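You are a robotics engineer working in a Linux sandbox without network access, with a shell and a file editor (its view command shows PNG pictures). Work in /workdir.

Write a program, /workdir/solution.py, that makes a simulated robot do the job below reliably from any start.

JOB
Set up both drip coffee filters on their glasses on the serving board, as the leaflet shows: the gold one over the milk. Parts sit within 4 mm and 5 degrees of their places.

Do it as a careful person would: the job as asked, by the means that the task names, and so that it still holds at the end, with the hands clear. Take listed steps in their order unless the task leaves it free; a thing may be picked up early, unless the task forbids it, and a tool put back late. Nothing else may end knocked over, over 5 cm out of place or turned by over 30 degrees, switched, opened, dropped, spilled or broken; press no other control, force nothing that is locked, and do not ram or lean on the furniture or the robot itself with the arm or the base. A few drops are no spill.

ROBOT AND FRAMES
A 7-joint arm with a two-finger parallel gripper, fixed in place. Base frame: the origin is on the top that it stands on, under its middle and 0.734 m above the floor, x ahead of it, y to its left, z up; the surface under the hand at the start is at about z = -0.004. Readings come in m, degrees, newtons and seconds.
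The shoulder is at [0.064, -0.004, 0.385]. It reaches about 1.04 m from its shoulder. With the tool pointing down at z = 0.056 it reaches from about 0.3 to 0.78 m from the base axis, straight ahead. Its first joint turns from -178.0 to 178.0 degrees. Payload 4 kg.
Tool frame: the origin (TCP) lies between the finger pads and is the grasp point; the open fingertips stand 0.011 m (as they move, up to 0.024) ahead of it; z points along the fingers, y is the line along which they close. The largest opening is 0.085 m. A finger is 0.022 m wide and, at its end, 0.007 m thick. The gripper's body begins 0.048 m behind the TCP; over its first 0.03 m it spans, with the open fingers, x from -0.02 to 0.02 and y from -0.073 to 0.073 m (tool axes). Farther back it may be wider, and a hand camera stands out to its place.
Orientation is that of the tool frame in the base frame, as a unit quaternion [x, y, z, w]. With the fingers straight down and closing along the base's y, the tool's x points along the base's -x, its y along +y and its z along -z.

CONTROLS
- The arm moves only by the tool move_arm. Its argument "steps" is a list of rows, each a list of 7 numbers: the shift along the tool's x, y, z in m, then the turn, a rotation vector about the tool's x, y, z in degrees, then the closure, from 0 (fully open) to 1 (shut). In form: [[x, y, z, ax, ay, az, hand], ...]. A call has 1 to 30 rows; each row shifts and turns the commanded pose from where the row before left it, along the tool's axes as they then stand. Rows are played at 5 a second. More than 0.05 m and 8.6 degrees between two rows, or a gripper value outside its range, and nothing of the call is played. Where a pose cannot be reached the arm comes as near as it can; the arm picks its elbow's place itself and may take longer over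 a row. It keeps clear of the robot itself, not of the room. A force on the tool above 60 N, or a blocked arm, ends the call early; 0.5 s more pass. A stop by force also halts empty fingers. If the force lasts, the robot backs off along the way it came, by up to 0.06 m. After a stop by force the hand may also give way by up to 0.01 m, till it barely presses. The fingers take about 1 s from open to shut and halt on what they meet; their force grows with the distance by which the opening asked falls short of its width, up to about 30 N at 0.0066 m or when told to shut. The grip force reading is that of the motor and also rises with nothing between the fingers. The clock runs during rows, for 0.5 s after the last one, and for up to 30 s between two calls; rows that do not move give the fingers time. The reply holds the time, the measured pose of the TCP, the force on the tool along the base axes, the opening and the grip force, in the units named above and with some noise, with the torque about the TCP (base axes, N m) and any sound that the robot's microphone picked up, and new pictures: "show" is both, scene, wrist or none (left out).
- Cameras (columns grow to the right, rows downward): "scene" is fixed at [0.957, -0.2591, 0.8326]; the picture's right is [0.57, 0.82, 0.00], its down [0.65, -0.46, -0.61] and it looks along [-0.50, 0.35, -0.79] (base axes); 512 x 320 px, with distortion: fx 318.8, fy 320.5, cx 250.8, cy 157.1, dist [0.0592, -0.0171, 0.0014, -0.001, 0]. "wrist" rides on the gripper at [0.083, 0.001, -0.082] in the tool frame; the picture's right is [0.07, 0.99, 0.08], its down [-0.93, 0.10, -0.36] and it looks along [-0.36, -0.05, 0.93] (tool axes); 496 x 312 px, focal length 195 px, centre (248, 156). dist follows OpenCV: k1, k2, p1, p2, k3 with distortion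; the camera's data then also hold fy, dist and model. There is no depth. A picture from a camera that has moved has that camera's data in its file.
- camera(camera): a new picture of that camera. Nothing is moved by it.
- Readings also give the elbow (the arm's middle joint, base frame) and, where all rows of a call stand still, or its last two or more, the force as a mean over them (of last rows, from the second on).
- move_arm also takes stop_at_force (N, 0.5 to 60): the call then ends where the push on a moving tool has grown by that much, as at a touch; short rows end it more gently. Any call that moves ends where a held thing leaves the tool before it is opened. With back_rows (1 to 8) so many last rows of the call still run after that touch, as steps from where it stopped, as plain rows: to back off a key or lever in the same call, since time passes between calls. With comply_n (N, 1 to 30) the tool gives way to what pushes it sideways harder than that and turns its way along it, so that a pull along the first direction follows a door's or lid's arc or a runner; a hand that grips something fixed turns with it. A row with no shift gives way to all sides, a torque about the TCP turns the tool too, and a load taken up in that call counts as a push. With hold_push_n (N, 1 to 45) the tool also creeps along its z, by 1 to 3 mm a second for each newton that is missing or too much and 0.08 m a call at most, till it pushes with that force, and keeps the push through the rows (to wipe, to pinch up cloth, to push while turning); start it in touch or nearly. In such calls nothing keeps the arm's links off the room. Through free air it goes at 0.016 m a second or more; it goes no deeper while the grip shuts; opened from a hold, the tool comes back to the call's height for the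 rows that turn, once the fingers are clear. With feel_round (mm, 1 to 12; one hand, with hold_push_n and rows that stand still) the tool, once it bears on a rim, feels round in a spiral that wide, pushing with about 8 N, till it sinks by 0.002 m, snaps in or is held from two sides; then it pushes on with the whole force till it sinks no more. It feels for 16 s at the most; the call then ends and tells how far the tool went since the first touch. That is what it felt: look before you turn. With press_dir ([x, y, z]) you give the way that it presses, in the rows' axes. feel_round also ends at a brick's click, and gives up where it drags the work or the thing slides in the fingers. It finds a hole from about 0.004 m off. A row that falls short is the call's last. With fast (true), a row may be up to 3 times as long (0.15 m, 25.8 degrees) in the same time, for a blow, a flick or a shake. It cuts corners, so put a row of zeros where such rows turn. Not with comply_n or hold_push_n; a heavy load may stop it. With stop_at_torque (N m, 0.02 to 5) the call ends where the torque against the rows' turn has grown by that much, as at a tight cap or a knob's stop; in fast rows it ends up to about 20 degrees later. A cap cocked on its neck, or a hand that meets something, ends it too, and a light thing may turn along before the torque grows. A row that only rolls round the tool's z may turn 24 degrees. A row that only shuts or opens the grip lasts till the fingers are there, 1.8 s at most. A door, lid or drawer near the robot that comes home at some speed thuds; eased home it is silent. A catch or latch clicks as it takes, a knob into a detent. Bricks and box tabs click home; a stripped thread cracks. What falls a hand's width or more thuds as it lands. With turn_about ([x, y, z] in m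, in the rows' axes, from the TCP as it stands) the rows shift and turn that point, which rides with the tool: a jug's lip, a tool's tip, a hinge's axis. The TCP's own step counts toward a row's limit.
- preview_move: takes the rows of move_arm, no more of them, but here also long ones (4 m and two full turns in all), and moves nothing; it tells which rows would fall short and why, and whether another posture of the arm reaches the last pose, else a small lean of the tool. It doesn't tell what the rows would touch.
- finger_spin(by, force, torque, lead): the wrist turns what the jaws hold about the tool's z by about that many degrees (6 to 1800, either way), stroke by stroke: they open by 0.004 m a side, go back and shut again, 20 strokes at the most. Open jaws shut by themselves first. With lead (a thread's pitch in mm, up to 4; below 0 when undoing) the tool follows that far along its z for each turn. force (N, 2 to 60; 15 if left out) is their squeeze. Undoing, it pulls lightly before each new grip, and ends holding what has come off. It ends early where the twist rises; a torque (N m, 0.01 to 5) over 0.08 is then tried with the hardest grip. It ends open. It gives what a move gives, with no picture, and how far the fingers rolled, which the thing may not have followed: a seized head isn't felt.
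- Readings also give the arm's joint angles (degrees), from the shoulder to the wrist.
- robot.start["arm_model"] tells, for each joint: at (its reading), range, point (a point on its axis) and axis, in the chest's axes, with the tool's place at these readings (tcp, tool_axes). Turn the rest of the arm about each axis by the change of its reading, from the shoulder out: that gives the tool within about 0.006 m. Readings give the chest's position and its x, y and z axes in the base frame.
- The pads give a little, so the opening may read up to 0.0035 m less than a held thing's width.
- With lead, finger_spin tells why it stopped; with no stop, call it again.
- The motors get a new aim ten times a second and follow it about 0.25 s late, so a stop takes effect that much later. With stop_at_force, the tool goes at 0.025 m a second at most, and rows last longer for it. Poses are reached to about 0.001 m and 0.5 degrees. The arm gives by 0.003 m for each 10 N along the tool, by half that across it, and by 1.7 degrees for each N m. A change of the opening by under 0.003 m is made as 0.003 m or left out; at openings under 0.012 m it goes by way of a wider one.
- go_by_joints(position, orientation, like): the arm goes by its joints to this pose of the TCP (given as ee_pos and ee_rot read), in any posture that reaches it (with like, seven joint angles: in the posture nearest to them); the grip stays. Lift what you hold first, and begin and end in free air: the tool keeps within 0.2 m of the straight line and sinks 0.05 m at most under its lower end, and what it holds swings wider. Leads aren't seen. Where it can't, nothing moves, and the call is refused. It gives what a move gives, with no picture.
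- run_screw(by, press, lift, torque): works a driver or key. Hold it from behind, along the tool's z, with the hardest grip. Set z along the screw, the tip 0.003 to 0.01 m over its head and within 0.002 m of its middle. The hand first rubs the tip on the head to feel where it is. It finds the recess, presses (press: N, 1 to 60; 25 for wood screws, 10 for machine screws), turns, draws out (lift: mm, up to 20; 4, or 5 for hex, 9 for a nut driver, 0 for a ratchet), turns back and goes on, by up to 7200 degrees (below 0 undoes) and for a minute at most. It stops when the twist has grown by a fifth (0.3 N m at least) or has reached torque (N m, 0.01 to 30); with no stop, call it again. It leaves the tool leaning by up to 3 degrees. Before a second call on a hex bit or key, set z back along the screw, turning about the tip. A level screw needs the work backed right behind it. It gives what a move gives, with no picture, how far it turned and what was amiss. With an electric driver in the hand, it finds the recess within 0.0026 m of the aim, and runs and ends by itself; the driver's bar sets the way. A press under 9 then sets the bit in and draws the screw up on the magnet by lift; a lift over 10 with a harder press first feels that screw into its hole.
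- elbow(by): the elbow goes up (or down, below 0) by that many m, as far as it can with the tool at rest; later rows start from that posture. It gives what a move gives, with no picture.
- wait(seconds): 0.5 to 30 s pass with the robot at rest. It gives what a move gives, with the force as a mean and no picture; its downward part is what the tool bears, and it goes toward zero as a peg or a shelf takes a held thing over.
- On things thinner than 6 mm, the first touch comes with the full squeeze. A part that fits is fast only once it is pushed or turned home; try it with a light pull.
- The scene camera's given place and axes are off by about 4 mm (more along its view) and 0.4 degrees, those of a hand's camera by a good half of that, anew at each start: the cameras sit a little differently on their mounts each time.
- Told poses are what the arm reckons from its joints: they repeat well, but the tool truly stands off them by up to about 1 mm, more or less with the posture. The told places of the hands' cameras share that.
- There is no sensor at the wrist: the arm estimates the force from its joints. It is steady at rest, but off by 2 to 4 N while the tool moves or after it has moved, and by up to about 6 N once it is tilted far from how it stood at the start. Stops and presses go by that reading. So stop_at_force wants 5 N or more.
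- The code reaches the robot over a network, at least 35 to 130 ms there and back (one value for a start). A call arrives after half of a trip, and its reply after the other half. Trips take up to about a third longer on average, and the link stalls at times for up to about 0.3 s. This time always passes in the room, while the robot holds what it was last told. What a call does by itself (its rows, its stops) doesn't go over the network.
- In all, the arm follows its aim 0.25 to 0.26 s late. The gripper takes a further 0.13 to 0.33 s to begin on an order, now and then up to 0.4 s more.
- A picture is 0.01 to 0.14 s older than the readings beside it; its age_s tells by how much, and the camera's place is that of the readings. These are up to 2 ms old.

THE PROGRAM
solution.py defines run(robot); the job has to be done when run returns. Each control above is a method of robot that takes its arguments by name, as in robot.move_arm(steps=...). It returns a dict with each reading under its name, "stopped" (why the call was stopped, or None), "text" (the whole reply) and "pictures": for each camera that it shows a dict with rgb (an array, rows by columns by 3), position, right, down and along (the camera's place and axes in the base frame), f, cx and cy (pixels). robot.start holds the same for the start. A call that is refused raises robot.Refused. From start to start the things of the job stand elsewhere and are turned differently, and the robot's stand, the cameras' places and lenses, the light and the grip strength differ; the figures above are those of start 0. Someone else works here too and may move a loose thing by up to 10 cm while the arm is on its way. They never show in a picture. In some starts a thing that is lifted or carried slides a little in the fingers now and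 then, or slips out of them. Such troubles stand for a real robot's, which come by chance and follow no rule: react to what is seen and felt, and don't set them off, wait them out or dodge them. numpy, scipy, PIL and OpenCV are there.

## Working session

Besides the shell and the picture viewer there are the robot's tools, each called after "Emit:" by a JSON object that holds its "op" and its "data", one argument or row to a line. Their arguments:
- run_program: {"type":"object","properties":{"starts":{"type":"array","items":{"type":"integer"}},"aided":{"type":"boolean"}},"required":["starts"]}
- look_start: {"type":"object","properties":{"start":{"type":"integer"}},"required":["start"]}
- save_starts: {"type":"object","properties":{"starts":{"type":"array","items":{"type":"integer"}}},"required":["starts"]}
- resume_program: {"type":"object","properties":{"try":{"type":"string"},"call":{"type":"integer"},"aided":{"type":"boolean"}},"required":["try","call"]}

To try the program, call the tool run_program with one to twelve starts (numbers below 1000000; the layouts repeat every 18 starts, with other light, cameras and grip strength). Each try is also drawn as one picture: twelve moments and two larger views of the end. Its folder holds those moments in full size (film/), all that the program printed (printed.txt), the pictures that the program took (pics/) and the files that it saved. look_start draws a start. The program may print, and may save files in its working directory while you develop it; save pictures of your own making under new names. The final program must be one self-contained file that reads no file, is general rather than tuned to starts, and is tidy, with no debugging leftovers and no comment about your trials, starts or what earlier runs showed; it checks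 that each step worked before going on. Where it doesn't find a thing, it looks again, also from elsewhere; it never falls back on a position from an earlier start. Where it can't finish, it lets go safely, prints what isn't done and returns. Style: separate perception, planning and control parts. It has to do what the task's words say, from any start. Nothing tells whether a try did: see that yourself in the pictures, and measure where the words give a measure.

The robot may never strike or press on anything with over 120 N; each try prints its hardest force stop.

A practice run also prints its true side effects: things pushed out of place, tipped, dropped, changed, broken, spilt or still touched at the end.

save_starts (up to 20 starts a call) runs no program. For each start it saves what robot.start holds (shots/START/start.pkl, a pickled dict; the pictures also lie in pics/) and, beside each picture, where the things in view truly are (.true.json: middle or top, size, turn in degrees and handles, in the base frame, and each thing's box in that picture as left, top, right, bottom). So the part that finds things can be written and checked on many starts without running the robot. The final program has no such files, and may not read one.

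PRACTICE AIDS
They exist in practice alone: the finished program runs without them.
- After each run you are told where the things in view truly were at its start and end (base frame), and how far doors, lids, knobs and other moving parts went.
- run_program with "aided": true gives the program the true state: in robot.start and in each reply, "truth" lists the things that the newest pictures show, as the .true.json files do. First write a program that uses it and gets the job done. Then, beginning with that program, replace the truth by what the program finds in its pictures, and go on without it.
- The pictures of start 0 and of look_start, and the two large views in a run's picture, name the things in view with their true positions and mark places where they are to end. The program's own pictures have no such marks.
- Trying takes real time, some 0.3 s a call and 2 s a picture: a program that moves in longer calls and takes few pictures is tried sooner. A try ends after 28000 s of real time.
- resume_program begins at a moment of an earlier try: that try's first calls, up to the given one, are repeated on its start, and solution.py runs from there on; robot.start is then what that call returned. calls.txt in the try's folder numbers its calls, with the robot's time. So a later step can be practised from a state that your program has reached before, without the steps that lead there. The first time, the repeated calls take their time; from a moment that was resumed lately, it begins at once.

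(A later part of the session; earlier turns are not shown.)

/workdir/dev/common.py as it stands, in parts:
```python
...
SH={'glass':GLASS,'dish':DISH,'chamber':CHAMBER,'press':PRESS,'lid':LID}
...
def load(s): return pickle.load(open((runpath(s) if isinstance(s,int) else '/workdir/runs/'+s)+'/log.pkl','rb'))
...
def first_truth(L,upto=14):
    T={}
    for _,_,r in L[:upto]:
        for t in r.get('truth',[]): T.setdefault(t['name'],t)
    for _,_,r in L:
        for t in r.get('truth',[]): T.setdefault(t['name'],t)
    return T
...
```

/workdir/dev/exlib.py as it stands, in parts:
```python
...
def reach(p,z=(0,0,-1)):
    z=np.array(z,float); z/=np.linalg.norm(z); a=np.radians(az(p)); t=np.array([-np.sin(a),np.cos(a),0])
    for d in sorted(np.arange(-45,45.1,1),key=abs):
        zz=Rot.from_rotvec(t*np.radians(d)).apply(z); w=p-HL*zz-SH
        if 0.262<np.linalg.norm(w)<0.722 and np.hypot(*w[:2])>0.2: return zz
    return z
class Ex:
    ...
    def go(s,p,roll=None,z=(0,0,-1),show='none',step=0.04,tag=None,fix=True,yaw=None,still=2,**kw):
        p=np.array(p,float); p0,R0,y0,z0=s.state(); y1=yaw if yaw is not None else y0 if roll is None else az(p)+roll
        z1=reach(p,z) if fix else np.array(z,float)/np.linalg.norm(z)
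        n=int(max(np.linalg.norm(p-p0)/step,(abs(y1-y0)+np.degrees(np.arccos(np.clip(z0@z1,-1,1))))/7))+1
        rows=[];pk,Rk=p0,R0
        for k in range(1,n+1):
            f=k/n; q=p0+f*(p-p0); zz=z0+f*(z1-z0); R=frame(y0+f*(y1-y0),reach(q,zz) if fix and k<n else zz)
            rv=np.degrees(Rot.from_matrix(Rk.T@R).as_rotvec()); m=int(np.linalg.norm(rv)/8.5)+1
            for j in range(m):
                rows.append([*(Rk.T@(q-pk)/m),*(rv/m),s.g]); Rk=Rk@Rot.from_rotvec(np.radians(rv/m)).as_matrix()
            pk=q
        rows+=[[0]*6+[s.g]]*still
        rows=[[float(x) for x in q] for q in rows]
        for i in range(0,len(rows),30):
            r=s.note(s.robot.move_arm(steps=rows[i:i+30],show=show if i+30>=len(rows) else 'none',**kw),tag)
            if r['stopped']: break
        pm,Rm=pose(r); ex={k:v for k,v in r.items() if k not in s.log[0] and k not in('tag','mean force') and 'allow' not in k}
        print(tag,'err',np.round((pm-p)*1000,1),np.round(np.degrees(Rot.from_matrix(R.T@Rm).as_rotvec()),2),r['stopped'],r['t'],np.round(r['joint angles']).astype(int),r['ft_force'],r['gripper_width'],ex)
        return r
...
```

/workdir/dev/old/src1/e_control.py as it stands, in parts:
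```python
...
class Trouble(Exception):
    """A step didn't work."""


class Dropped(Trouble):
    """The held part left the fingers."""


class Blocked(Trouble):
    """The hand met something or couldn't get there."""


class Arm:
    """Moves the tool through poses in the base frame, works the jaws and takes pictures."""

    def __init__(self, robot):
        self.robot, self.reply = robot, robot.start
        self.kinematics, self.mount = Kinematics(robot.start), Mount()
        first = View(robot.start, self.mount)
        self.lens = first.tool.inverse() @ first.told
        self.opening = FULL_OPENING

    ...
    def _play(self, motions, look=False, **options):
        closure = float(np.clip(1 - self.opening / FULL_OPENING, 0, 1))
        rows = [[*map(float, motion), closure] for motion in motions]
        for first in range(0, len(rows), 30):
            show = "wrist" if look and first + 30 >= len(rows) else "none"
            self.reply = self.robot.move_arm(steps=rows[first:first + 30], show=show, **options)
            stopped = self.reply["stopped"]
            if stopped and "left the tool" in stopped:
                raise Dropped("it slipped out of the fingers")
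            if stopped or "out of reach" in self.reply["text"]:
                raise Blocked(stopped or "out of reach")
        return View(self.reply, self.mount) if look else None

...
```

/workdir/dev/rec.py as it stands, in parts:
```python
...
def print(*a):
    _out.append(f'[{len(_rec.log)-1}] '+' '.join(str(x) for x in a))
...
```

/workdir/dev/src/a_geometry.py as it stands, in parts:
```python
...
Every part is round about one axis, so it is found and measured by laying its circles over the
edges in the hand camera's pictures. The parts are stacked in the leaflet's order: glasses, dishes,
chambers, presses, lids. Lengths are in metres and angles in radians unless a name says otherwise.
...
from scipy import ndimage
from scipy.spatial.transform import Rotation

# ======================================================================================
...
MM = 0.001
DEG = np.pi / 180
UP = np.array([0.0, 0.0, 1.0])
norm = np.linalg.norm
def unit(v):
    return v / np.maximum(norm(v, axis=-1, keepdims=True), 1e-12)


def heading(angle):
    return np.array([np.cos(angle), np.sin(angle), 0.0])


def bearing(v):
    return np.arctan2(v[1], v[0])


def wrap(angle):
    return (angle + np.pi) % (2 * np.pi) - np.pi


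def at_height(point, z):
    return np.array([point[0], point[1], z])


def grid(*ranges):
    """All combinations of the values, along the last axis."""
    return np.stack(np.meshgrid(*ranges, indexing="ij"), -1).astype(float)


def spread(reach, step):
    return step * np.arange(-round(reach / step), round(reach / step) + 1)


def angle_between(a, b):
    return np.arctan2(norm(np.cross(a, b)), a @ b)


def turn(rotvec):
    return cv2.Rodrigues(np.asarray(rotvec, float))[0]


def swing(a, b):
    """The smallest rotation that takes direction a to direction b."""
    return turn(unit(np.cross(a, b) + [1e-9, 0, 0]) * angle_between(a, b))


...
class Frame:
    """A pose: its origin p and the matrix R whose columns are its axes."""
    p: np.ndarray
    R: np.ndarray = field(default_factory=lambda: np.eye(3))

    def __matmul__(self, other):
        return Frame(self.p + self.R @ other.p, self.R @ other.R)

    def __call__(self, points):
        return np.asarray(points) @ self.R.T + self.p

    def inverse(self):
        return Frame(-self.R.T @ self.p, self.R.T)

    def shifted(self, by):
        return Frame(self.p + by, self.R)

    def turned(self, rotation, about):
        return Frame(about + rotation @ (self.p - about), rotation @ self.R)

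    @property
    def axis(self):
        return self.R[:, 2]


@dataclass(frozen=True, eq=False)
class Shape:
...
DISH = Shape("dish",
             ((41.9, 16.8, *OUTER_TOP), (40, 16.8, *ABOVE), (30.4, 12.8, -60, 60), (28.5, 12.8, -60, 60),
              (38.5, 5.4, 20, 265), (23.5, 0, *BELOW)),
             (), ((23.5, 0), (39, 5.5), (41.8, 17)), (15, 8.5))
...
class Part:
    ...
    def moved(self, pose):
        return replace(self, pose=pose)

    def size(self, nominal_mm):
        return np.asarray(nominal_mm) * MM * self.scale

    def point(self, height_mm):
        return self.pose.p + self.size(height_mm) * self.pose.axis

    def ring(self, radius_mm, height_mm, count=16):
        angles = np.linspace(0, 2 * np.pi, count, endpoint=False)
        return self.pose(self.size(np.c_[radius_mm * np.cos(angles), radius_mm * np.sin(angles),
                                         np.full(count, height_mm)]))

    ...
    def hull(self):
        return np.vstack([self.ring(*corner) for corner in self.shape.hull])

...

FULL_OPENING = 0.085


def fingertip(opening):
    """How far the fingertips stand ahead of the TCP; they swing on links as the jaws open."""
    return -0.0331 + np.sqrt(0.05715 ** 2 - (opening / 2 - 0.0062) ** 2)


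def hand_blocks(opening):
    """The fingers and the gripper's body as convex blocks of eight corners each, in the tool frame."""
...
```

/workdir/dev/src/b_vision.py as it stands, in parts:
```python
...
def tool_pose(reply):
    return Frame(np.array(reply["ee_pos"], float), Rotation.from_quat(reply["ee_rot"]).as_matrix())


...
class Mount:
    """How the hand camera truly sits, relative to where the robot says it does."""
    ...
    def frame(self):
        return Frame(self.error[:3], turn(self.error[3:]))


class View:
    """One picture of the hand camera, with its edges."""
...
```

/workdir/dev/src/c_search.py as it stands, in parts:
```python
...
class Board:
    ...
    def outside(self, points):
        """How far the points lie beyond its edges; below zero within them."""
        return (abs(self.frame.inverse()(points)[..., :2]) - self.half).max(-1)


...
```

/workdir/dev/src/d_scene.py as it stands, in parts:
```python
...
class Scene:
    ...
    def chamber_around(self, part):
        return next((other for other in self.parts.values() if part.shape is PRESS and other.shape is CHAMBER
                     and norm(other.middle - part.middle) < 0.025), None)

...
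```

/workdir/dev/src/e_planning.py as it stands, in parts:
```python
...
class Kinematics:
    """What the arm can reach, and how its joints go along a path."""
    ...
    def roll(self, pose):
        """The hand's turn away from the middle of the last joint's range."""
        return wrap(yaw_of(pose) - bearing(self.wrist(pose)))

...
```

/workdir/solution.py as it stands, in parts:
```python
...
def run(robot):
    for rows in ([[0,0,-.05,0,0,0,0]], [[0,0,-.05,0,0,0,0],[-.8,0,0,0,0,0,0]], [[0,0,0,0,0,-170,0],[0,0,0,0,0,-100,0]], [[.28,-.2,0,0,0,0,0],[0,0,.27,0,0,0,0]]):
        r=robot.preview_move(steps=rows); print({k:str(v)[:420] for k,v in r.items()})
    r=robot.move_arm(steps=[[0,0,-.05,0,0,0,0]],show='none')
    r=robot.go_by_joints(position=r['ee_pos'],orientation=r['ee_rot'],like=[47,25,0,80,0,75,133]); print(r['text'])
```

View /workdir/my/t.png

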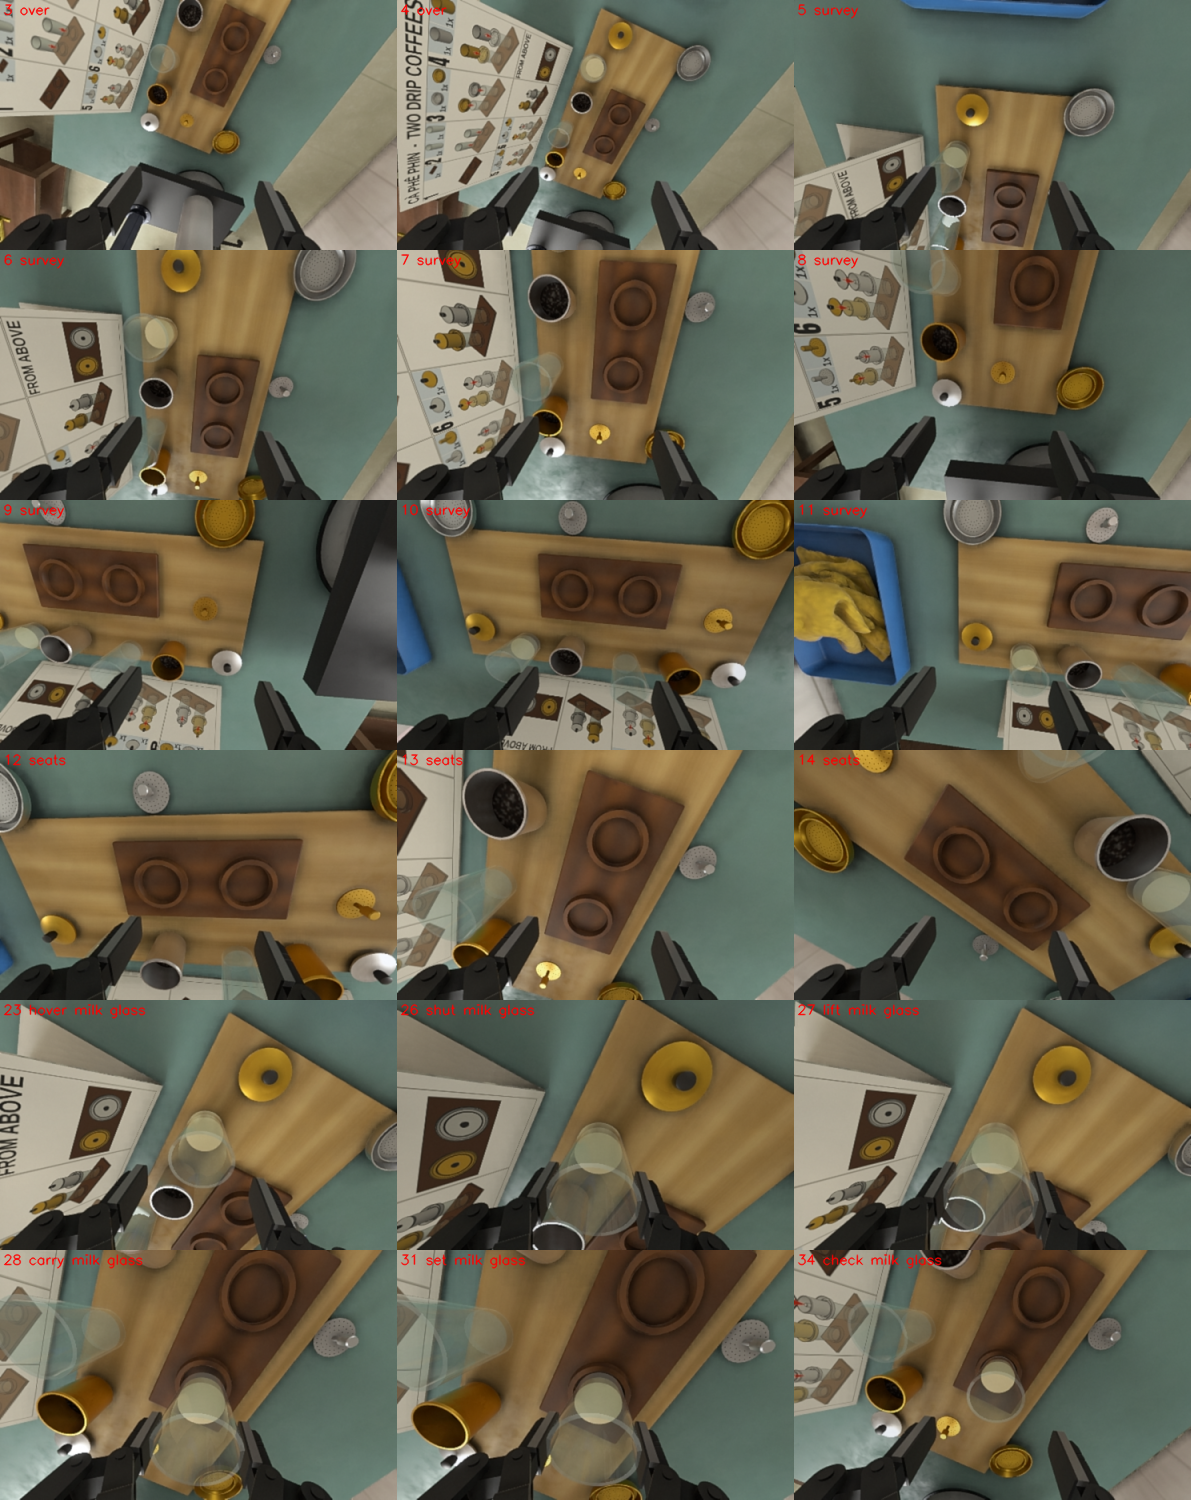

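```bash
cd /workdir/runs; cat 009_start0/printed.txt | cut -c1-420 | head -30; grep -h -A1 "posture bad" 00[678]*/out.txt | cut -c1-150; grep "TROUBLE\|MOVED" 00[678]*/out.txt | cut -c1-220; python -V; python -c "import scipy,numpy;print(scipy.__version__,numpy.__version__)"
```

```text
{'stopped': 'None', 'text': 'every row is in reach', 'every row is in reach': '', 'truth': "[{'name': 'milk glass', 'centre': [0.63, 0.193, 0.048], 'size': [0.061, 0.059, 0.082], 'yaw': -47.0, 'tilt': 0, 'foot_top_z': [0.008, 0.089]}, {'name': 'gold filter dish', 'centre': [0.259, -0.014, 0.007], 'size': [0.084, 0.081, 0.017], 'yaw': -6.0, 'tilt': 6, 'foot_top_z': [-0.006, 0.02]}, {'name': 'gold filter chamber', 'cen
{'stopped': 'None', 'text': 'would fall short: row 2 (row 2: joint 4 at its end (1 is at the shoulder); short by 0.559 m and 0.0 degrees; no clear posture reaches the last pose from here)', 'would fall short': 'row 2 (row 2: joint 4 at its end (1 is at the shoulder); short by 0.559 m and 0.0 degrees; no clear posture reaches the last pose from here)', 'truth': "[{'name': 'milk glass', 'centre': [0.63, 0.193, 0.048], 
{'stopped': 'None', 'text': 'would fall short: row 1, 2 (row 1: joint 6, 7 at its end (1 is at the shoulder); short by 0.002 m and 70.0 degrees; another posture of the arm reaches the last pose)', 'would fall short': 'row 1, 2 (row 1: joint 6, 7 at its end (1 is at the shoulder); short by 0.002 m and 70.0 degrees; another posture of the arm reaches the last pose)', 'truth': "[{'name': 'milk glass', 'centre': [0.63, 0
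{'stopped': 'None', 'text': 'would fall short: row 2 (row 2: joint 4 at its end (1 is at the shoulder); short by 0.189 m and 0.0 degrees; no clear posture reaches the last pose from here)', 'would fall short': 'row 2 (row 2: joint 4 at its end (1 is at the shoulder); short by 0.189 m and 0.0 degrees; no clear posture reaches the last pose from here)', 'truth': "[{'name': 'milk glass', 'centre': [0.63, 0.193, 0.048], 
t: 2.2
ee_pos: [0.3872, 0.3526, 0.3828]
ee_rot: [0.0, 1.0, 0.001, 0.001]
ft_force: [-1.2, 1.5, -0.1]
torque: [-0.17, -0.25, -0.12]
gripper_width: 0.0853
grasp_force: 0.0
joint angles: [45.8, 24.7, -1.8, 79.1, 0.8, 76.1, 132.4]
elbow: [0.186, 0.122, 0.767]
chest position: [-0.0, 0.0001, 0.3848]
chest axes: [[1.0, 0.0, 0.0], [0.0, 1.0, 0.0], [0.0, 0.0, 1.0]]
007_start1/out.txt:[40]   TROUBLE plain glass it slipped out of the fingers carry plain glass None [477.9 114.2 106.9] {'name': 'plain glass', 'centre': [0.483, 0.158, 0.043], 'size': [0.057, 0.056, 0.077], 'yaw': -24.0,
007_start1/out.txt:[42]   MOVED [-0.92 67.55 -0.05] 0
007_start1/out.txt:[62]   TROUBLE gold filter dish it slipped out of the fingers carry gold filter dish None [373.2  55.9 151.6] {'name': 'gold filter dish', 'centre': [0.244, 0.138, 0.013], 'size': [0.079, 0.077, 0.016]
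007_start1/out.txt:[64]   MOVED [-54.99 -64.85  -0.19] 0
007_start1/out.txt:[90]   MOVED [-6.16 -9.1   0.25] 0
007_start1/out.txt:[116]   MOVED [-1.78  7.53  0.12] 0
007_start2/out.txt:[137]   TROUBLE silver filter lid it slipped out of the fingers carry silver filter lid thud [244.9 281.4 219.9] {'name': 'silver filter lid', 'centre': [0.211, 0.291, 0.023], 'size': [0.056, 0.056, 0.
007_start2/out.txt:[139]   MOVED [-47.58  18.82  -0.07] 0
007_start4/out.txt:[107]   TROUBLE silver filter press stopped in row 7: the force on the tool passed its limit at 73 N (the readings are from after the stop); the commanded pose is now the measured one hover silver filt
007_start8/out.txt:[94]   TROUBLE gold filter press out of reach hover gold filter press None [147.3 231.2  95.6] {'name': 'gold filter press', 'centre': [0.138, 0.164, 0.019], 'size': [0.045, 0.045, 0.03], 'yaw': -28.0,
007_start8/out.txt:[97]   TROUBLE gold filter press out of reach hover gold filter press None [138.  215.3 130.4] {'name': 'gold filter press', 'centre': [0.138, 0.164, 0.019], 'size': [0.045, 0.045, 0.03], 'yaw': -28.0,
007_start8/out.txt:[100]   TROUBLE gold filter press out of reach hover gold filter press None [127.4 197.2 133.7] {'name': 'gold filter press', 'centre': [0.138, 0.164, 0.019], 'size': [0.045, 0.045, 0.03], 'yaw': -28.0
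007_start8/out.txt:[104]   TROUBLE silver filter press out of reach down silver filter press None [434.3 603.3  66.1] {'name': 'silver filter press', 'centre': [0.425, 0.605, 0.018], 'size': [0.045, 0.045, 0.03], 'yaw': 
008_start12/out.txt:[71]   MOVED [64.02 41.69 -0.07] 0
008_start15/out.txt:[23]   MOVED [-30.72  -1.79   0.02] 0
Python 3.13.15
1.16.1 2.3.5
```

```bash
cd /workdir/dev; cat > t.py <<'E'
from common import *
for s in (0,8):
    L=load(s); T=first_truth(L); K=Kinematics(L[0][2])
    print(K.shoulder,K.upper,K.fore,K.hand,K.near,K.far,np.degrees(K.limits).T)
    for n,t in T.items():
        if s==0 and n.split()[-1] not in SH or s==8 and n in('gold filter press','coffee work board'): print({k:v for k,v in t.items() if k not in('box',)})
J=np.array([[*r['joint angles'],Kinematics(L[0][2]).roll(tool_pose(r))/DEG] for s in range(18) for L in [load(s)] for _,_,r in L if 'joint angles' in r])
print(J.min(0),J.max(0),np.percentile(J[:,6]-J[:,7],[0,1,10,50,90,99,100]))
E
python t.py
```

```text
[0.06  0.    0.385] 0.4207655166479307 0.314455863357642 0.30970008072327004 0.25961367963031196 0.7242870118469011 [[-175. -126. -175.    2. -175. -117. -175.]
 [ 175.  126.  175.  145.  175.  117.  175.]]
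{'name': 'leaflet', 'centre': [0.456, 0.382, 0.129], 'size': [0.42, 0.193, 0.265], 'yaw': -5.0, 'tilt': 0, 'foot_top_z': [-0.004, 0.262]}
{'name': 'coffee work board', 'centre': [0.479, 0.121, 0.002], 'size': [0.555, 0.241, 0.011], 'yaw': -3.0, 'tilt': 0, 'foot_top_z': [-0.004, 0.008]}
{'name': 'serving board', 'centre': [0.477, 0.084, 0.017], 'size': [0.229, 0.109, 0.018], 'yaw': -3.0, 'tilt': 0, 'foot_top_z': [0.008, 0.025]}
{'name': 'yellow t-shirt', 'centre': [0.971, 0.111, 0.032], 'corners': [[0.877, 0.169, 0.024], [1.037, 0.008, 0.004], [1.069, 0.055, 0.004], [0.93, 0.231, 0.009]], 'top_z': 0.112, 'own_corners': [[1.05, 0.111, 0.002], [0.978, 0.107, 0.002], [0.927, 0.212, 0.001], [1.022, 0.031, 0.001]], 'lies_open': 0.2, 'neck': [0.889, 0.138, 0.005]}
{'name': 'blue washing tray', 'centre': [0.975, 0.12, 0.022], 'size': [0.28, 0.208, 0.051], 'yaw': 87.0, 'tilt': 0, 'foot_top_z': [-0.004, 0.047]}
[0.06  0.    0.385] 0.4208753734777077 0.3144860887225379 0.3094002908854481 0.25968488605750856 0.7244252735765516 [[-175. -126. -175.    2. -175. -117. -175.]
 [ 175.  126.  175.  145.  175.  117.  175.]]
{'name': 'gold filter press', 'centre': [0.139, 0.164, 0.019], 'size': [0.045, 0.045, 0.03], 'yaw': -27.0, 'tilt': 21, 'foot_top_z': [-0.006, 0.043]}
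{'name': 'coffee work board', 'centre': [0.278, 0.443, 0.003], 'size': [0.577, 0.257, 0.011], 'yaw': 91.0, 'tilt': 0, 'foot_top_z': [-0.002, 0.009]}
[-127.7      3.3    -78.7      2.4   -101.4    -20.3   -148.6   -168.981] [ 97.5    90.6    67.    142.4   112.4    92.3   151.8   178.931] [-110.974  -65.149  -34.652   -3.336   20.899   48.87   103.086]
```

```bash
cd /workdir/dev; cat > src/e_planning.py <<'E'


# ======================================================================================
# Planning
# ======================================================================================

def pointing(yaw, lean=0.0, toward=0.0):
    """Tool axes with the camera's side toward yaw and the fingers down, leaning toward a bearing."""
    return turn(lean * np.cross(heading(toward), UP)) @ turn(yaw * UP) @ np.diag([1.0, -1.0, -1.0])


def yaw_of(pose):
    return bearing(swing(pose.axis, -UP) @ pose.R[:, 0])


class Kinematics:
    """What the arm can reach, and which way round the hand has to turn."""

    MAX_ROLL = 135 * DEG

    def __init__(self, start):
        model = start["arm_model"]
        joints = Frame(np.array(start["chest position"]), np.array(start["chest axes"]).T)(model["point"])
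        upper, fore = norm(joints[3] - joints[1]), norm(joints[5] - joints[3])
        bends = np.radians(model["range"][3]) + [20 * DEG, -4 * DEG]
        self.shoulder, self.hand = at_height(joints[0], joints[1][2]), norm(tool_pose(start).p - joints[5])
        self.far, self.near = np.sqrt(upper ** 2 + fore ** 2 + 2 * upper * fore * np.cos(bends))

    def wrist(self, pose):
        return pose.p - self.hand * pose.axis - self.shoulder

    def roll(self, pose):
        """The hand's turn away from the middle of the last joint's range."""
        return wrap(yaw_of(pose) - bearing(self.wrist(pose)))

    def shortfall(self, pose):
        """The level shift that would bring the pose within reach."""
        wrist = self.wrist(pose)
        out = norm(wrist[:2])
        least, most = (np.sqrt(max(limit ** 2 - wrist[2] ** 2, 0.22 ** 2)) for limit in (self.near, self.far))
        return heading(bearing(wrist)) * (np.clip(out, least, most) - out)

    def within_reach(self, pose):
        return pose.shifted(self.shortfall(pose))

    def reaches(self, *poses):
        return all(norm(self.shortfall(pose)) < 1e-6 and abs(self.roll(pose)) < self.MAX_ROLL for pose in poses)

    def line(self, start, goal):
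        """Closely spaced poses on the straight way from start to goal."""
        spin = wrap(bearing(self.wrist(goal)) - bearing(self.wrist(start))) + self.roll(goal) - self.roll(start)
        lean = Rotation.from_matrix((turn(spin * UP) @ start.R).T @ goal.R).as_rotvec()
        count = int(max(norm(goal.p - start.p) / 0.012, (abs(spin) + norm(lean)) / (8 * DEG))) + 2
        return [Frame(start.p + t * (goal.p - start.p), turn(t * spin * UP) @ start.R @ turn(t * lean))
                for t in np.linspace(0, 1, count)]


def prism(centre, top, half=(0, 0), radius=0.0, yaw=0.0, bottom=-1.0):
    """An upright solid whose section is a rectangle widened by a radius."""
    return centre[0], centre[1], yaw, *half, radius, bottom, top


def part_prisms(part):
    return [prism(part.point(height), part.ring(radius, height)[:, 2].max(), radius=part.size(radius))
            for radius, height in part.shape.hull if height > 0]


def board_prism(board, top):
    return prism(board.frame.p, top, board.half, yaw=bearing(board.frame.R[:, 0]))


def leaflet_prisms(leaflet, count=12):
    """The leaning leaflet as a flight of steps."""
    back, rise = LEAFLET_LENGTH / count * np.sin(LEAFLET_LEAN), LEAFLET_LENGTH / count * np.cos(LEAFLET_LEAN)
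    return [prism(leaflet([0, 0.1 + step * back, 0]), leaflet.p[2] + (step + 1) * rise,
                  (LEAFLET_WIDTH / 2 + 0.03, 0.1), yaw=bearing(leaflet.R[:, 0])) for step in range(count)]


class Obstacles:
    """Prisms to keep clear of."""

    def __init__(self, prisms):
        self.prisms = np.array(prisms, np.float32).T

    def _gaps(self, points):
        """How far each point lies beside, above and below each prism."""
        x, y, yaw, half_x, half_y, radius, bottom, top = self.prisms
        px, py, pz = np.asarray(points, np.float32).T[..., None]
        u = abs((px - x) * np.cos(yaw) + (py - y) * np.sin(yaw)) - half_x
        v = abs((py - y) * np.cos(yaw) - (px - x) * np.sin(yaw)) - half_y
        return np.sqrt(u.clip(0) ** 2 + v.clip(0) ** 2) - radius, pz - top, bottom - pz

    def clearance(self, poses, body):
        """The body's least distance from them at these poses. Heights are surer, so they count more."""
        beside, above, below = self._gaps(np.vstack([pose(body) for pose in poses]))
        return np.maximum(beside, 2.5 * np.maximum(above, below)).min()

    def headroom(self, points, margin):
        """How far the points are above whatever lies under them or within a margin beside them."""
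        beside, above, _ = self._gaps(points)
        return above[beside < margin].min()


ROBOT_STAND = Obstacles([prism((0.018, 0.04), 0.1, (0.11, 0.17), bottom=0.07), prism((0, 0), 0.07, radius=0.12),
                         prism((0.06, 0), 0.44, radius=0.06), prism((-0.02, 0.14), 1.1, radius=0.04)])


def hand_points(opening, lens):
    """Points on the hand's surface, camera and wrist included, in the tool frame."""
    boxes = [(lens - [0.04, 0.018, 0.035], lens + [0.023, 0.018, 0.008]),
             ([0.03, -0.048, -0.175], [0.085, 0.048, -0.135]), ([-0.068, -0.02, -0.135], [-0.04, 0.02, -0.08])]
    blocks = np.array([*hand_blocks(opening)] + [grid(*zip(*box)).reshape(8, 3) for box in boxes])
    halfway = (blocks[:, :, None] + blocks[:, None]).reshape(-1, 3) / 2
    wrist = [0.047 * heading(angle) + z * UP for angle in np.arange(12) * 30 * DEG for z in (-0.1, -0.18, -0.27, -0.36)]
    return np.unique(np.vstack([halfway, wrist]).round(4), axis=0)


@dataclass(frozen=True)
class Grip:
    """How a shape is held, in mm: its width there, how far the fingers reach below its top, how much wider
    the jaws stand to come and to go; and how far the hand may lean (degrees) as it goes into its place."""
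    width: float
    depth: float
    coming: float
    going: float
    lean: float


GRIPS = {"glass": Grip(59.5, 25, 18, 14, 35), "dish": Grip(3.8, 7, 9, 4, 0), "chamber": Grip(54.5, 25, 18, 14, 35),
         "press": Grip(11.5, 12, 16, 4, 25), "lid": Grip(14.5, 10.5, 16, 12, 40)}
DISH_WALL_RADIUS, DISH_WALL_LEAN = 41, 22 * DEG
FIRST_LIFT, HEADROOM, TRAVEL_HEIGHT = 0.025, 0.025, 0.15


def opening_for(part):
    grip = GRIPS[part.shape.name]
    return min(FULL_OPENING, part.size(grip.width) + grip.coming * MM)


def backed_off(tool, part, direction):
    """The tool drawn back in a direction until the fingers are well clear of the part."""
    return tool.shifted((part.size(GRIPS[part.shape.name].depth) + 0.022) * direction)


def ways_to_hold(part):
    """All grasps of a part, each as (tool pose, how far the hand leans). A dish is pinched by its wall."""
    grip, axis = GRIPS[part.shape.name], part.pose.axis
    depth, tip = part.size(grip.depth), fingertip(part.size(grip.width))
    for angle in np.arange(0, 360, 10) * DEG:
        across = swing(UP, axis) @ heading(angle)
        if part.shape is DISH:
            fingers = -np.cos(DISH_WALL_LEAN) * axis - np.sin(DISH_WALL_LEAN) * across
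            spot = part.top + part.size(DISH_WALL_RADIUS) * across + (depth - tip) * fingers
            for side in (np.cross(axis, across), np.cross(across, axis)):
                yield Frame(spot, np.column_stack([side, np.cross(fingers, side), fingers])), 0.0
        else:
            for lean in spread(50, 5) * DEG:
                fingers = turn(across * lean) @ -axis
                spot = part.top + ((depth - FINGER_WIDTH / 2 * abs(np.sin(lean))) / np.cos(lean) - tip) * fingers
                yield Frame(spot, np.column_stack([np.cross(across, fingers), across, fingers])), abs(lean)


def as_held(part, tool):
    """The part in the tool's frame, once the shutting jaws have centred it."""
    held = part.moved(tool.inverse() @ part.pose)
    if part.shape is DISH:
        return held.moved(held.pose.shifted(-held.pose.p * [1, 0, 0]))
    pose = held.pose.turned(swing(held.pose.axis, unit(held.pose.axis * [1, 0, 1])), held.top)
    return held.moved(pose.shifted(-pose.p * [0, 1, 0]))


def leans_too_far(held):
    """Whether a part, given in the tool's frame, is held too askew to go into its place."""
    return abs(np.arctan2(held.pose.axis[0], -held.pose.axis[2])) > (GRIPS[held.shape.name].lean + 4) * DEG


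def carried_to(tool, part, place):
    """The tool pose, turned as little as possible, that gives the held part the foot and axis of a place."""
    return tool.turned(swing(part.pose.axis, place.axis), part.pose.p).shifted(place.p - part.pose.p)


def cheapest_first(options):
    return [option for cost, option in sorted(options, key=lambda entry: entry[0]) if np.isfinite(cost)]


class Planner:
    """Chooses poses and ways among the things of a scene. Each choice is a list of options, the best first;
    an option is the tool pose to travel to, followed by those that the hand has to reach from there."""

    def __init__(self, scene, kinematics, lens):
        self.scene, self.kinematics, self.lens = scene, kinematics, lens

    def obstacles(self, apart_from=()):
        scene = self.scene
        table, work_top, serving_top = scene.floors
        fixed = [prism((0, 0), table, radius=3), board_prism(scene.work_board, work_top),
                 board_prism(scene.serving_board, serving_top), *leaflet_prisms(scene.leaflet)]
        return Obstacles(fixed + [solid for part in scene.parts.values() if part not in apart_from
                                  for solid in part_prisms(part)])

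    def crowding(self, poses, hand, obstacles, wanted):
        """The cost of having less than the wanted room around the hand; infinite if it wouldn't fit."""
        gap = min(obstacles.clearance(poses, hand), ROBOT_STAND.clearance(poses, hand) - 0.006)
        return 150 * max(0, wanted - gap) if gap > 0.0015 else np.inf

    def vantages(self, target, distance, yaw):
        """Poses that point the open hand at a target from about that distance and yaw."""
        hand, obstacles, options = hand_points(FULL_OPENING, self.lens), self.obstacles(), []
        for spin, lean in grid(spread(90, 15), spread(40, 5)).reshape(-1, 2) * DEG:
            axes = pointing(yaw + spin, lean, bearing(target - self.kinematics.shoulder))
            pose = Frame(target - distance * axes[:, 2], axes)
            if self.kinematics.reaches(pose):
                rise = max(0, HEADROOM - obstacles.headroom(pose(hand), 0.02))
                pose = self.kinematics.within_reach(pose.shifted(rise * UP))
                if ROBOT_STAND.clearance([pose], hand) > 0.03:
                    options.append((3 * abs(lean) + abs(spin) + 10 * rise, [pose]))
        return cheapest_first(options)

    def grasps(self, part):
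        """Ways to take a part: the tool over it, at it, and with it lifted."""
        hand, options = hand_points(opening_for(part), self.lens), []
        obstacles = self.obstacles(apart_from=[part, self.scene.chamber_around(part)])
        for grasp, lean in ways_to_hold(part):
            poses = [backed_off(grasp, part, -grasp.axis), grasp, grasp.shifted(FIRST_LIFT * UP)]
            if angle_between(grasp.axis, -UP) < 52 * DEG and self.kinematics.reaches(*poses):
                cost = 4 * lean + angle_between(grasp.axis, -UP) + 0.3 * self.kinematics.roll(grasp) ** 2
                options.append((cost + self.crowding(poses, hand, obstacles, 0.015), poses))
        return cheapest_first(options)

    def placings(self, tool, part, place, entry):
        """Ways to bring a held part down into a place that is `entry` deep: the tool over it and at it."""
        hand, options = hand_points(opening_for(part), self.lens), []
        obstacles = self.obstacles(apart_from=self.scene.stack_at(place.p))
        for spin in np.arange(-180, 180, 10) * DEG:
            goal = carried_to(tool.turned(turn(spin * part.pose.axis), part.pose.p), part, place)
            poses = [goal.shifted((entry + HEADROOM) * UP), goal]
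            if self.kinematics.reaches(*poses):
                cost = 0.3 * abs(spin) + 0.3 * self.kinematics.roll(goal) ** 2
                options.append((cost + self.crowding(poses, hand, obstacles, 0.025), poses))
        return cheapest_first(options)

    def free_spot(self, radius, near):
        """A spot on the work board with room for something of that radius, and handy to reach."""
        scene = self.scene
        spots = scene.spots(0).reshape(-1, 3)
        room = np.min([scene.room(spots) - 0.015, scene.serving_board.outside(spots), -scene.work_board.outside(spots)], 0)
        stretch = abs(norm((spots - self.kinematics.shoulder)[:, :2], axis=1) - 0.48)
        return spots[np.argmin(30 * (radius + 0.012 - room).clip(0) + 5 * (stretch - 0.15).clip(0)
                               + norm(spots - near, axis=1))]

    def route(self, start, goal, opening, held=None):
        """Closely spaced poses from start to goal. A held part goes low over the board, and rather around
        things than over them."""
        body, obstacles = hand_points(opening, self.lens), self.obstacles()
        line = self.kinematics.line(start, goal)
        if held is None:
            return self._over(line, body, obstacles, TRAVEL_HEIGHT)
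        body = np.vstack([body, held.hull])
        bow = np.sin(np.linspace(0, np.pi, len(line)))[:, None] * np.cross(UP, goal.p - start.p)
        routes = [self._over([pose.shifted(bend * aside) for pose, aside in zip(line, bow)], body, obstacles, 0)
                  for bend in spread(0.45, 0.15)]
        return min(routes, key=lambda poses: self._exposure(poses, held))

    def _over(self, poses, body, obstacles, lowest):
        """The poses at heights that clear the obstacles, rising once and sinking once."""
        margins = 0.015 + 0.01 * np.sin(np.linspace(0, np.pi, len(poses)))
        inside = [self.kinematics.within_reach(pose) for pose in poses]
        heights = np.array([max(lowest, pose.p[2] + HEADROOM - obstacles.headroom(pose(body), margin))
                            for pose, margin in zip(inside, margins)])
        heights[[0, -1]] = np.maximum(heights[[0, -1]], [poses[0].p[2], poses[-1].p[2]])
        apart = abs(np.subtract.outer(*[np.arange(len(poses))] * 2))
        heights = (heights - 0.02 * (apart - 1).clip(0)).max(1)
        heights = np.minimum(np.maximum.accumulate(heights), np.maximum.accumulate(heights[::-1])[::-1])
        raised = [self.kinematics.within_reach(Frame(at_height(pose.p, z), pose.R)) for pose, z in zip(inside, heights)]
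        return [poses[0], *raised, poses[-1]]

    def _exposure(self, poses, held):
        """The length of a way, weighted by how high the held part is and how far it strays off the board."""
        feet = np.array([pose(held.pose.p) for pose in poses])
        risk = 0.02 + feet[:, 2] - self.scene.level + 2 * self.scene.work_board.outside(feet).clip(0)
        return norm(np.diff(feet, axis=0), axis=1) @ risk[1:]
E
cat > src/f_control.py <<'E'


# ======================================================================================
# Control
# ======================================================================================

class Trouble(Exception):
    """A step didn't work."""


class Dropped(Trouble):
    """The held part left the fingers."""


class Blocked(Trouble):
    """The hand met something or couldn't get there."""


ROWS_A_SECOND, ROWS_A_CALL, TURN_A_ROW = 5, 30, 7 * DEG


def paced(path, speed):
    """Poses one row apart along a path, slower at its bends and ends."""
    points, turns = np.array([pose.p for pose in path]), Rotation.from_matrix([pose.R for pose in path])
    steps = np.c_[np.diff(points, axis=0) * ROWS_A_SECOND / speed, (turns[1:] * turns[:-1].inv()).as_rotvec() / TURN_A_ROW]
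    lengths = norm(steps, axis=1) + 1e-6
    bends = norm(np.diff(steps / lengths[:, None], axis=0, prepend=0, append=0), axis=1)
    along = np.r_[0, lengths.cumsum()]
    clock = np.r_[0, np.c_[bends, np.r_[lengths, 0]].ravel()[:-1].cumsum()]
    rows = np.interp(np.arange(1, clock[-1] + 2), clock, along.repeat(2))
    rows = ndimage.uniform_filter1d(rows, 3, mode="nearest").clip(0, along[-1])
    return [Frame(np.array([np.interp(row, along, values) for values in points.T]), axes)
            for row, axes in zip(rows, Slerp(along, turns)(rows).as_matrix())]


class Arm:
    """Moves the tool through poses in the base frame, works the jaws and takes pictures."""

    def __init__(self, robot):
        self.robot, self.reply, self.opening = robot, robot.start, FULL_OPENING
        self.kinematics, self.mount = Kinematics(robot.start), Mount()
        self.lens = self.pose.inverse()(robot.start["pictures"]["wrist"]["position"])

    @property
    def pose(self):
        return tool_pose(self.reply)

    @property
    def width(self):
        return self.reply["gripper_width"]

    def _call(self, control, **arguments):
        try:
            return getattr(self.robot, control)(**arguments)
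        except self.robot.Refused as refusal:
            raise Blocked(f"{control} was refused: {refusal}") from refusal

    def _act(self, control, **arguments):
        self.reply = self._call(control, **arguments)
        stopped = self.reply["stopped"]
        if stopped and "left the tool" in stopped:
            raise Dropped("it slipped out of the fingers")
        if stopped or "out of reach" in self.reply["text"]:
            raise Blocked(stopped or "out of reach")

    def _rows(self, poses):
        closure = np.clip(1 - self.opening / FULL_OPENING, 0, 1)
        steps = [start.inverse() @ goal for start, goal in zip([self.pose, *poses], poses)]
        return [np.r_[step.p, Rotation.from_matrix(step.R).as_rotvec(degrees=True), closure].tolist() for step in steps]

    def _play(self, poses, look=False, **options):
        for first in range(0, len(poses), ROWS_A_CALL):
            show = "wrist" if look and first + ROWS_A_CALL >= len(poses) else "none"
            self._act("move_arm", steps=self._rows(poses[first:first + ROWS_A_CALL]), show=show, **options)
        return View(self.reply, self.mount) if look else None

    def can_follow(self, path, then):
        """Whether the arm can go along a path and then through a few more poses."""
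        thinned = path[::1 + len(path) // (ROWS_A_CALL - len(then))]
        return "would fall short" not in self._call("preview_move", steps=self._rows(thinned + then))

    def follow(self, path, speed, look=False, **options):
        """Goes along a path; with look, returns the view from its end."""
        return self._play(paced(path, speed), look, **options)

    def move(self, goal, speed=0.1, look=False, **options):
        return self.follow(self.kinematics.line(self.pose, goal), speed, look, **options)

    def rise(self, height, speed=0.1, look=False):
        return self.move(self.kinematics.within_reach(self.pose.shifted(height * UP)), speed, look)

    def feel(self, goal, speed, force):
        """Goes toward a pose until it touches something; tells whether it got there untouched."""
        try:
            self.move(goal, speed, stop_at_force=force)
        except Blocked:
            return False
        return True

    def jaws(self, opening):
        if opening != self.opening:
            self.opening = opening
            self._play([self.pose] * 2)

    def look(self):
        return self._play([self.pose], look=True)

    def raise_elbow(self, if_aside=0.0):
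        """Brings the elbow back up if it has swung farther than that to one side."""
        side = np.cross(UP, heading(bearing(self.kinematics.wrist(self.pose))))
        if abs((self.reply["elbow"] - self.kinematics.shoulder) @ side) > if_aside:
            self._act("elbow", by=0.4)
E
python - <<'E'
import re
p='/workdir/dev/src/a_geometry.py'; s=open(p).read()
s=s.replace("import Rotation\n","import Rotation, Slerp\n")
s=s.replace('''    @property
    def tilt(self):''','''    @property
    def top(self):
        return self.point(self.shape.hull[-1][1])

    @property
    def tilt(self):''')
s=s.replace("FULL_OPENING = 0.085\n","FULL_OPENING, FINGER_WIDTH = 0.085, 0.022\n")
open(p,'w').write(s)
E
for f in src/*; do echo $f; tail -c 60 $f | od -c | tail -3 | head -2; done
```

```text
src/a_geometry.py
0000040       i   n       z   i   p   (   c   u   t   s   ,       c   u
0000060   t   s   [   1   :   ]   )   ]   )  \n  \n  \n
src/b_vision.py
0000040   e   (   -   1   ,       6   )   )   ]  \n                   r
0000060   e   t   u   r   n       p   a   r   t   s  \n
src/c_search.py
0000040   (   w   a   r   m   t   h   )       >       0   .   5   2    
0000060   e   l   s   e       S   I   L   V   E   R  \n
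src/d_scene.py
0000040                   s   e   l   f   .   m   e   a   s   u   r   e
0000060   (   k   e   y   ,       s   e   e   n   )  \n
src/e_planning.py
0000040   a   x   i   s   =   0   )   ,       a   x   i   s   =   1   )
0000060       @       r   i   s   k   [   1   :   ]  \n
src/f_control.py
0000040       s   e   l   f   .   _   a   c   t   (   "   e   l   b   o
0000060   w   "   ,       b   y   =   0   .   4   )  \n
```

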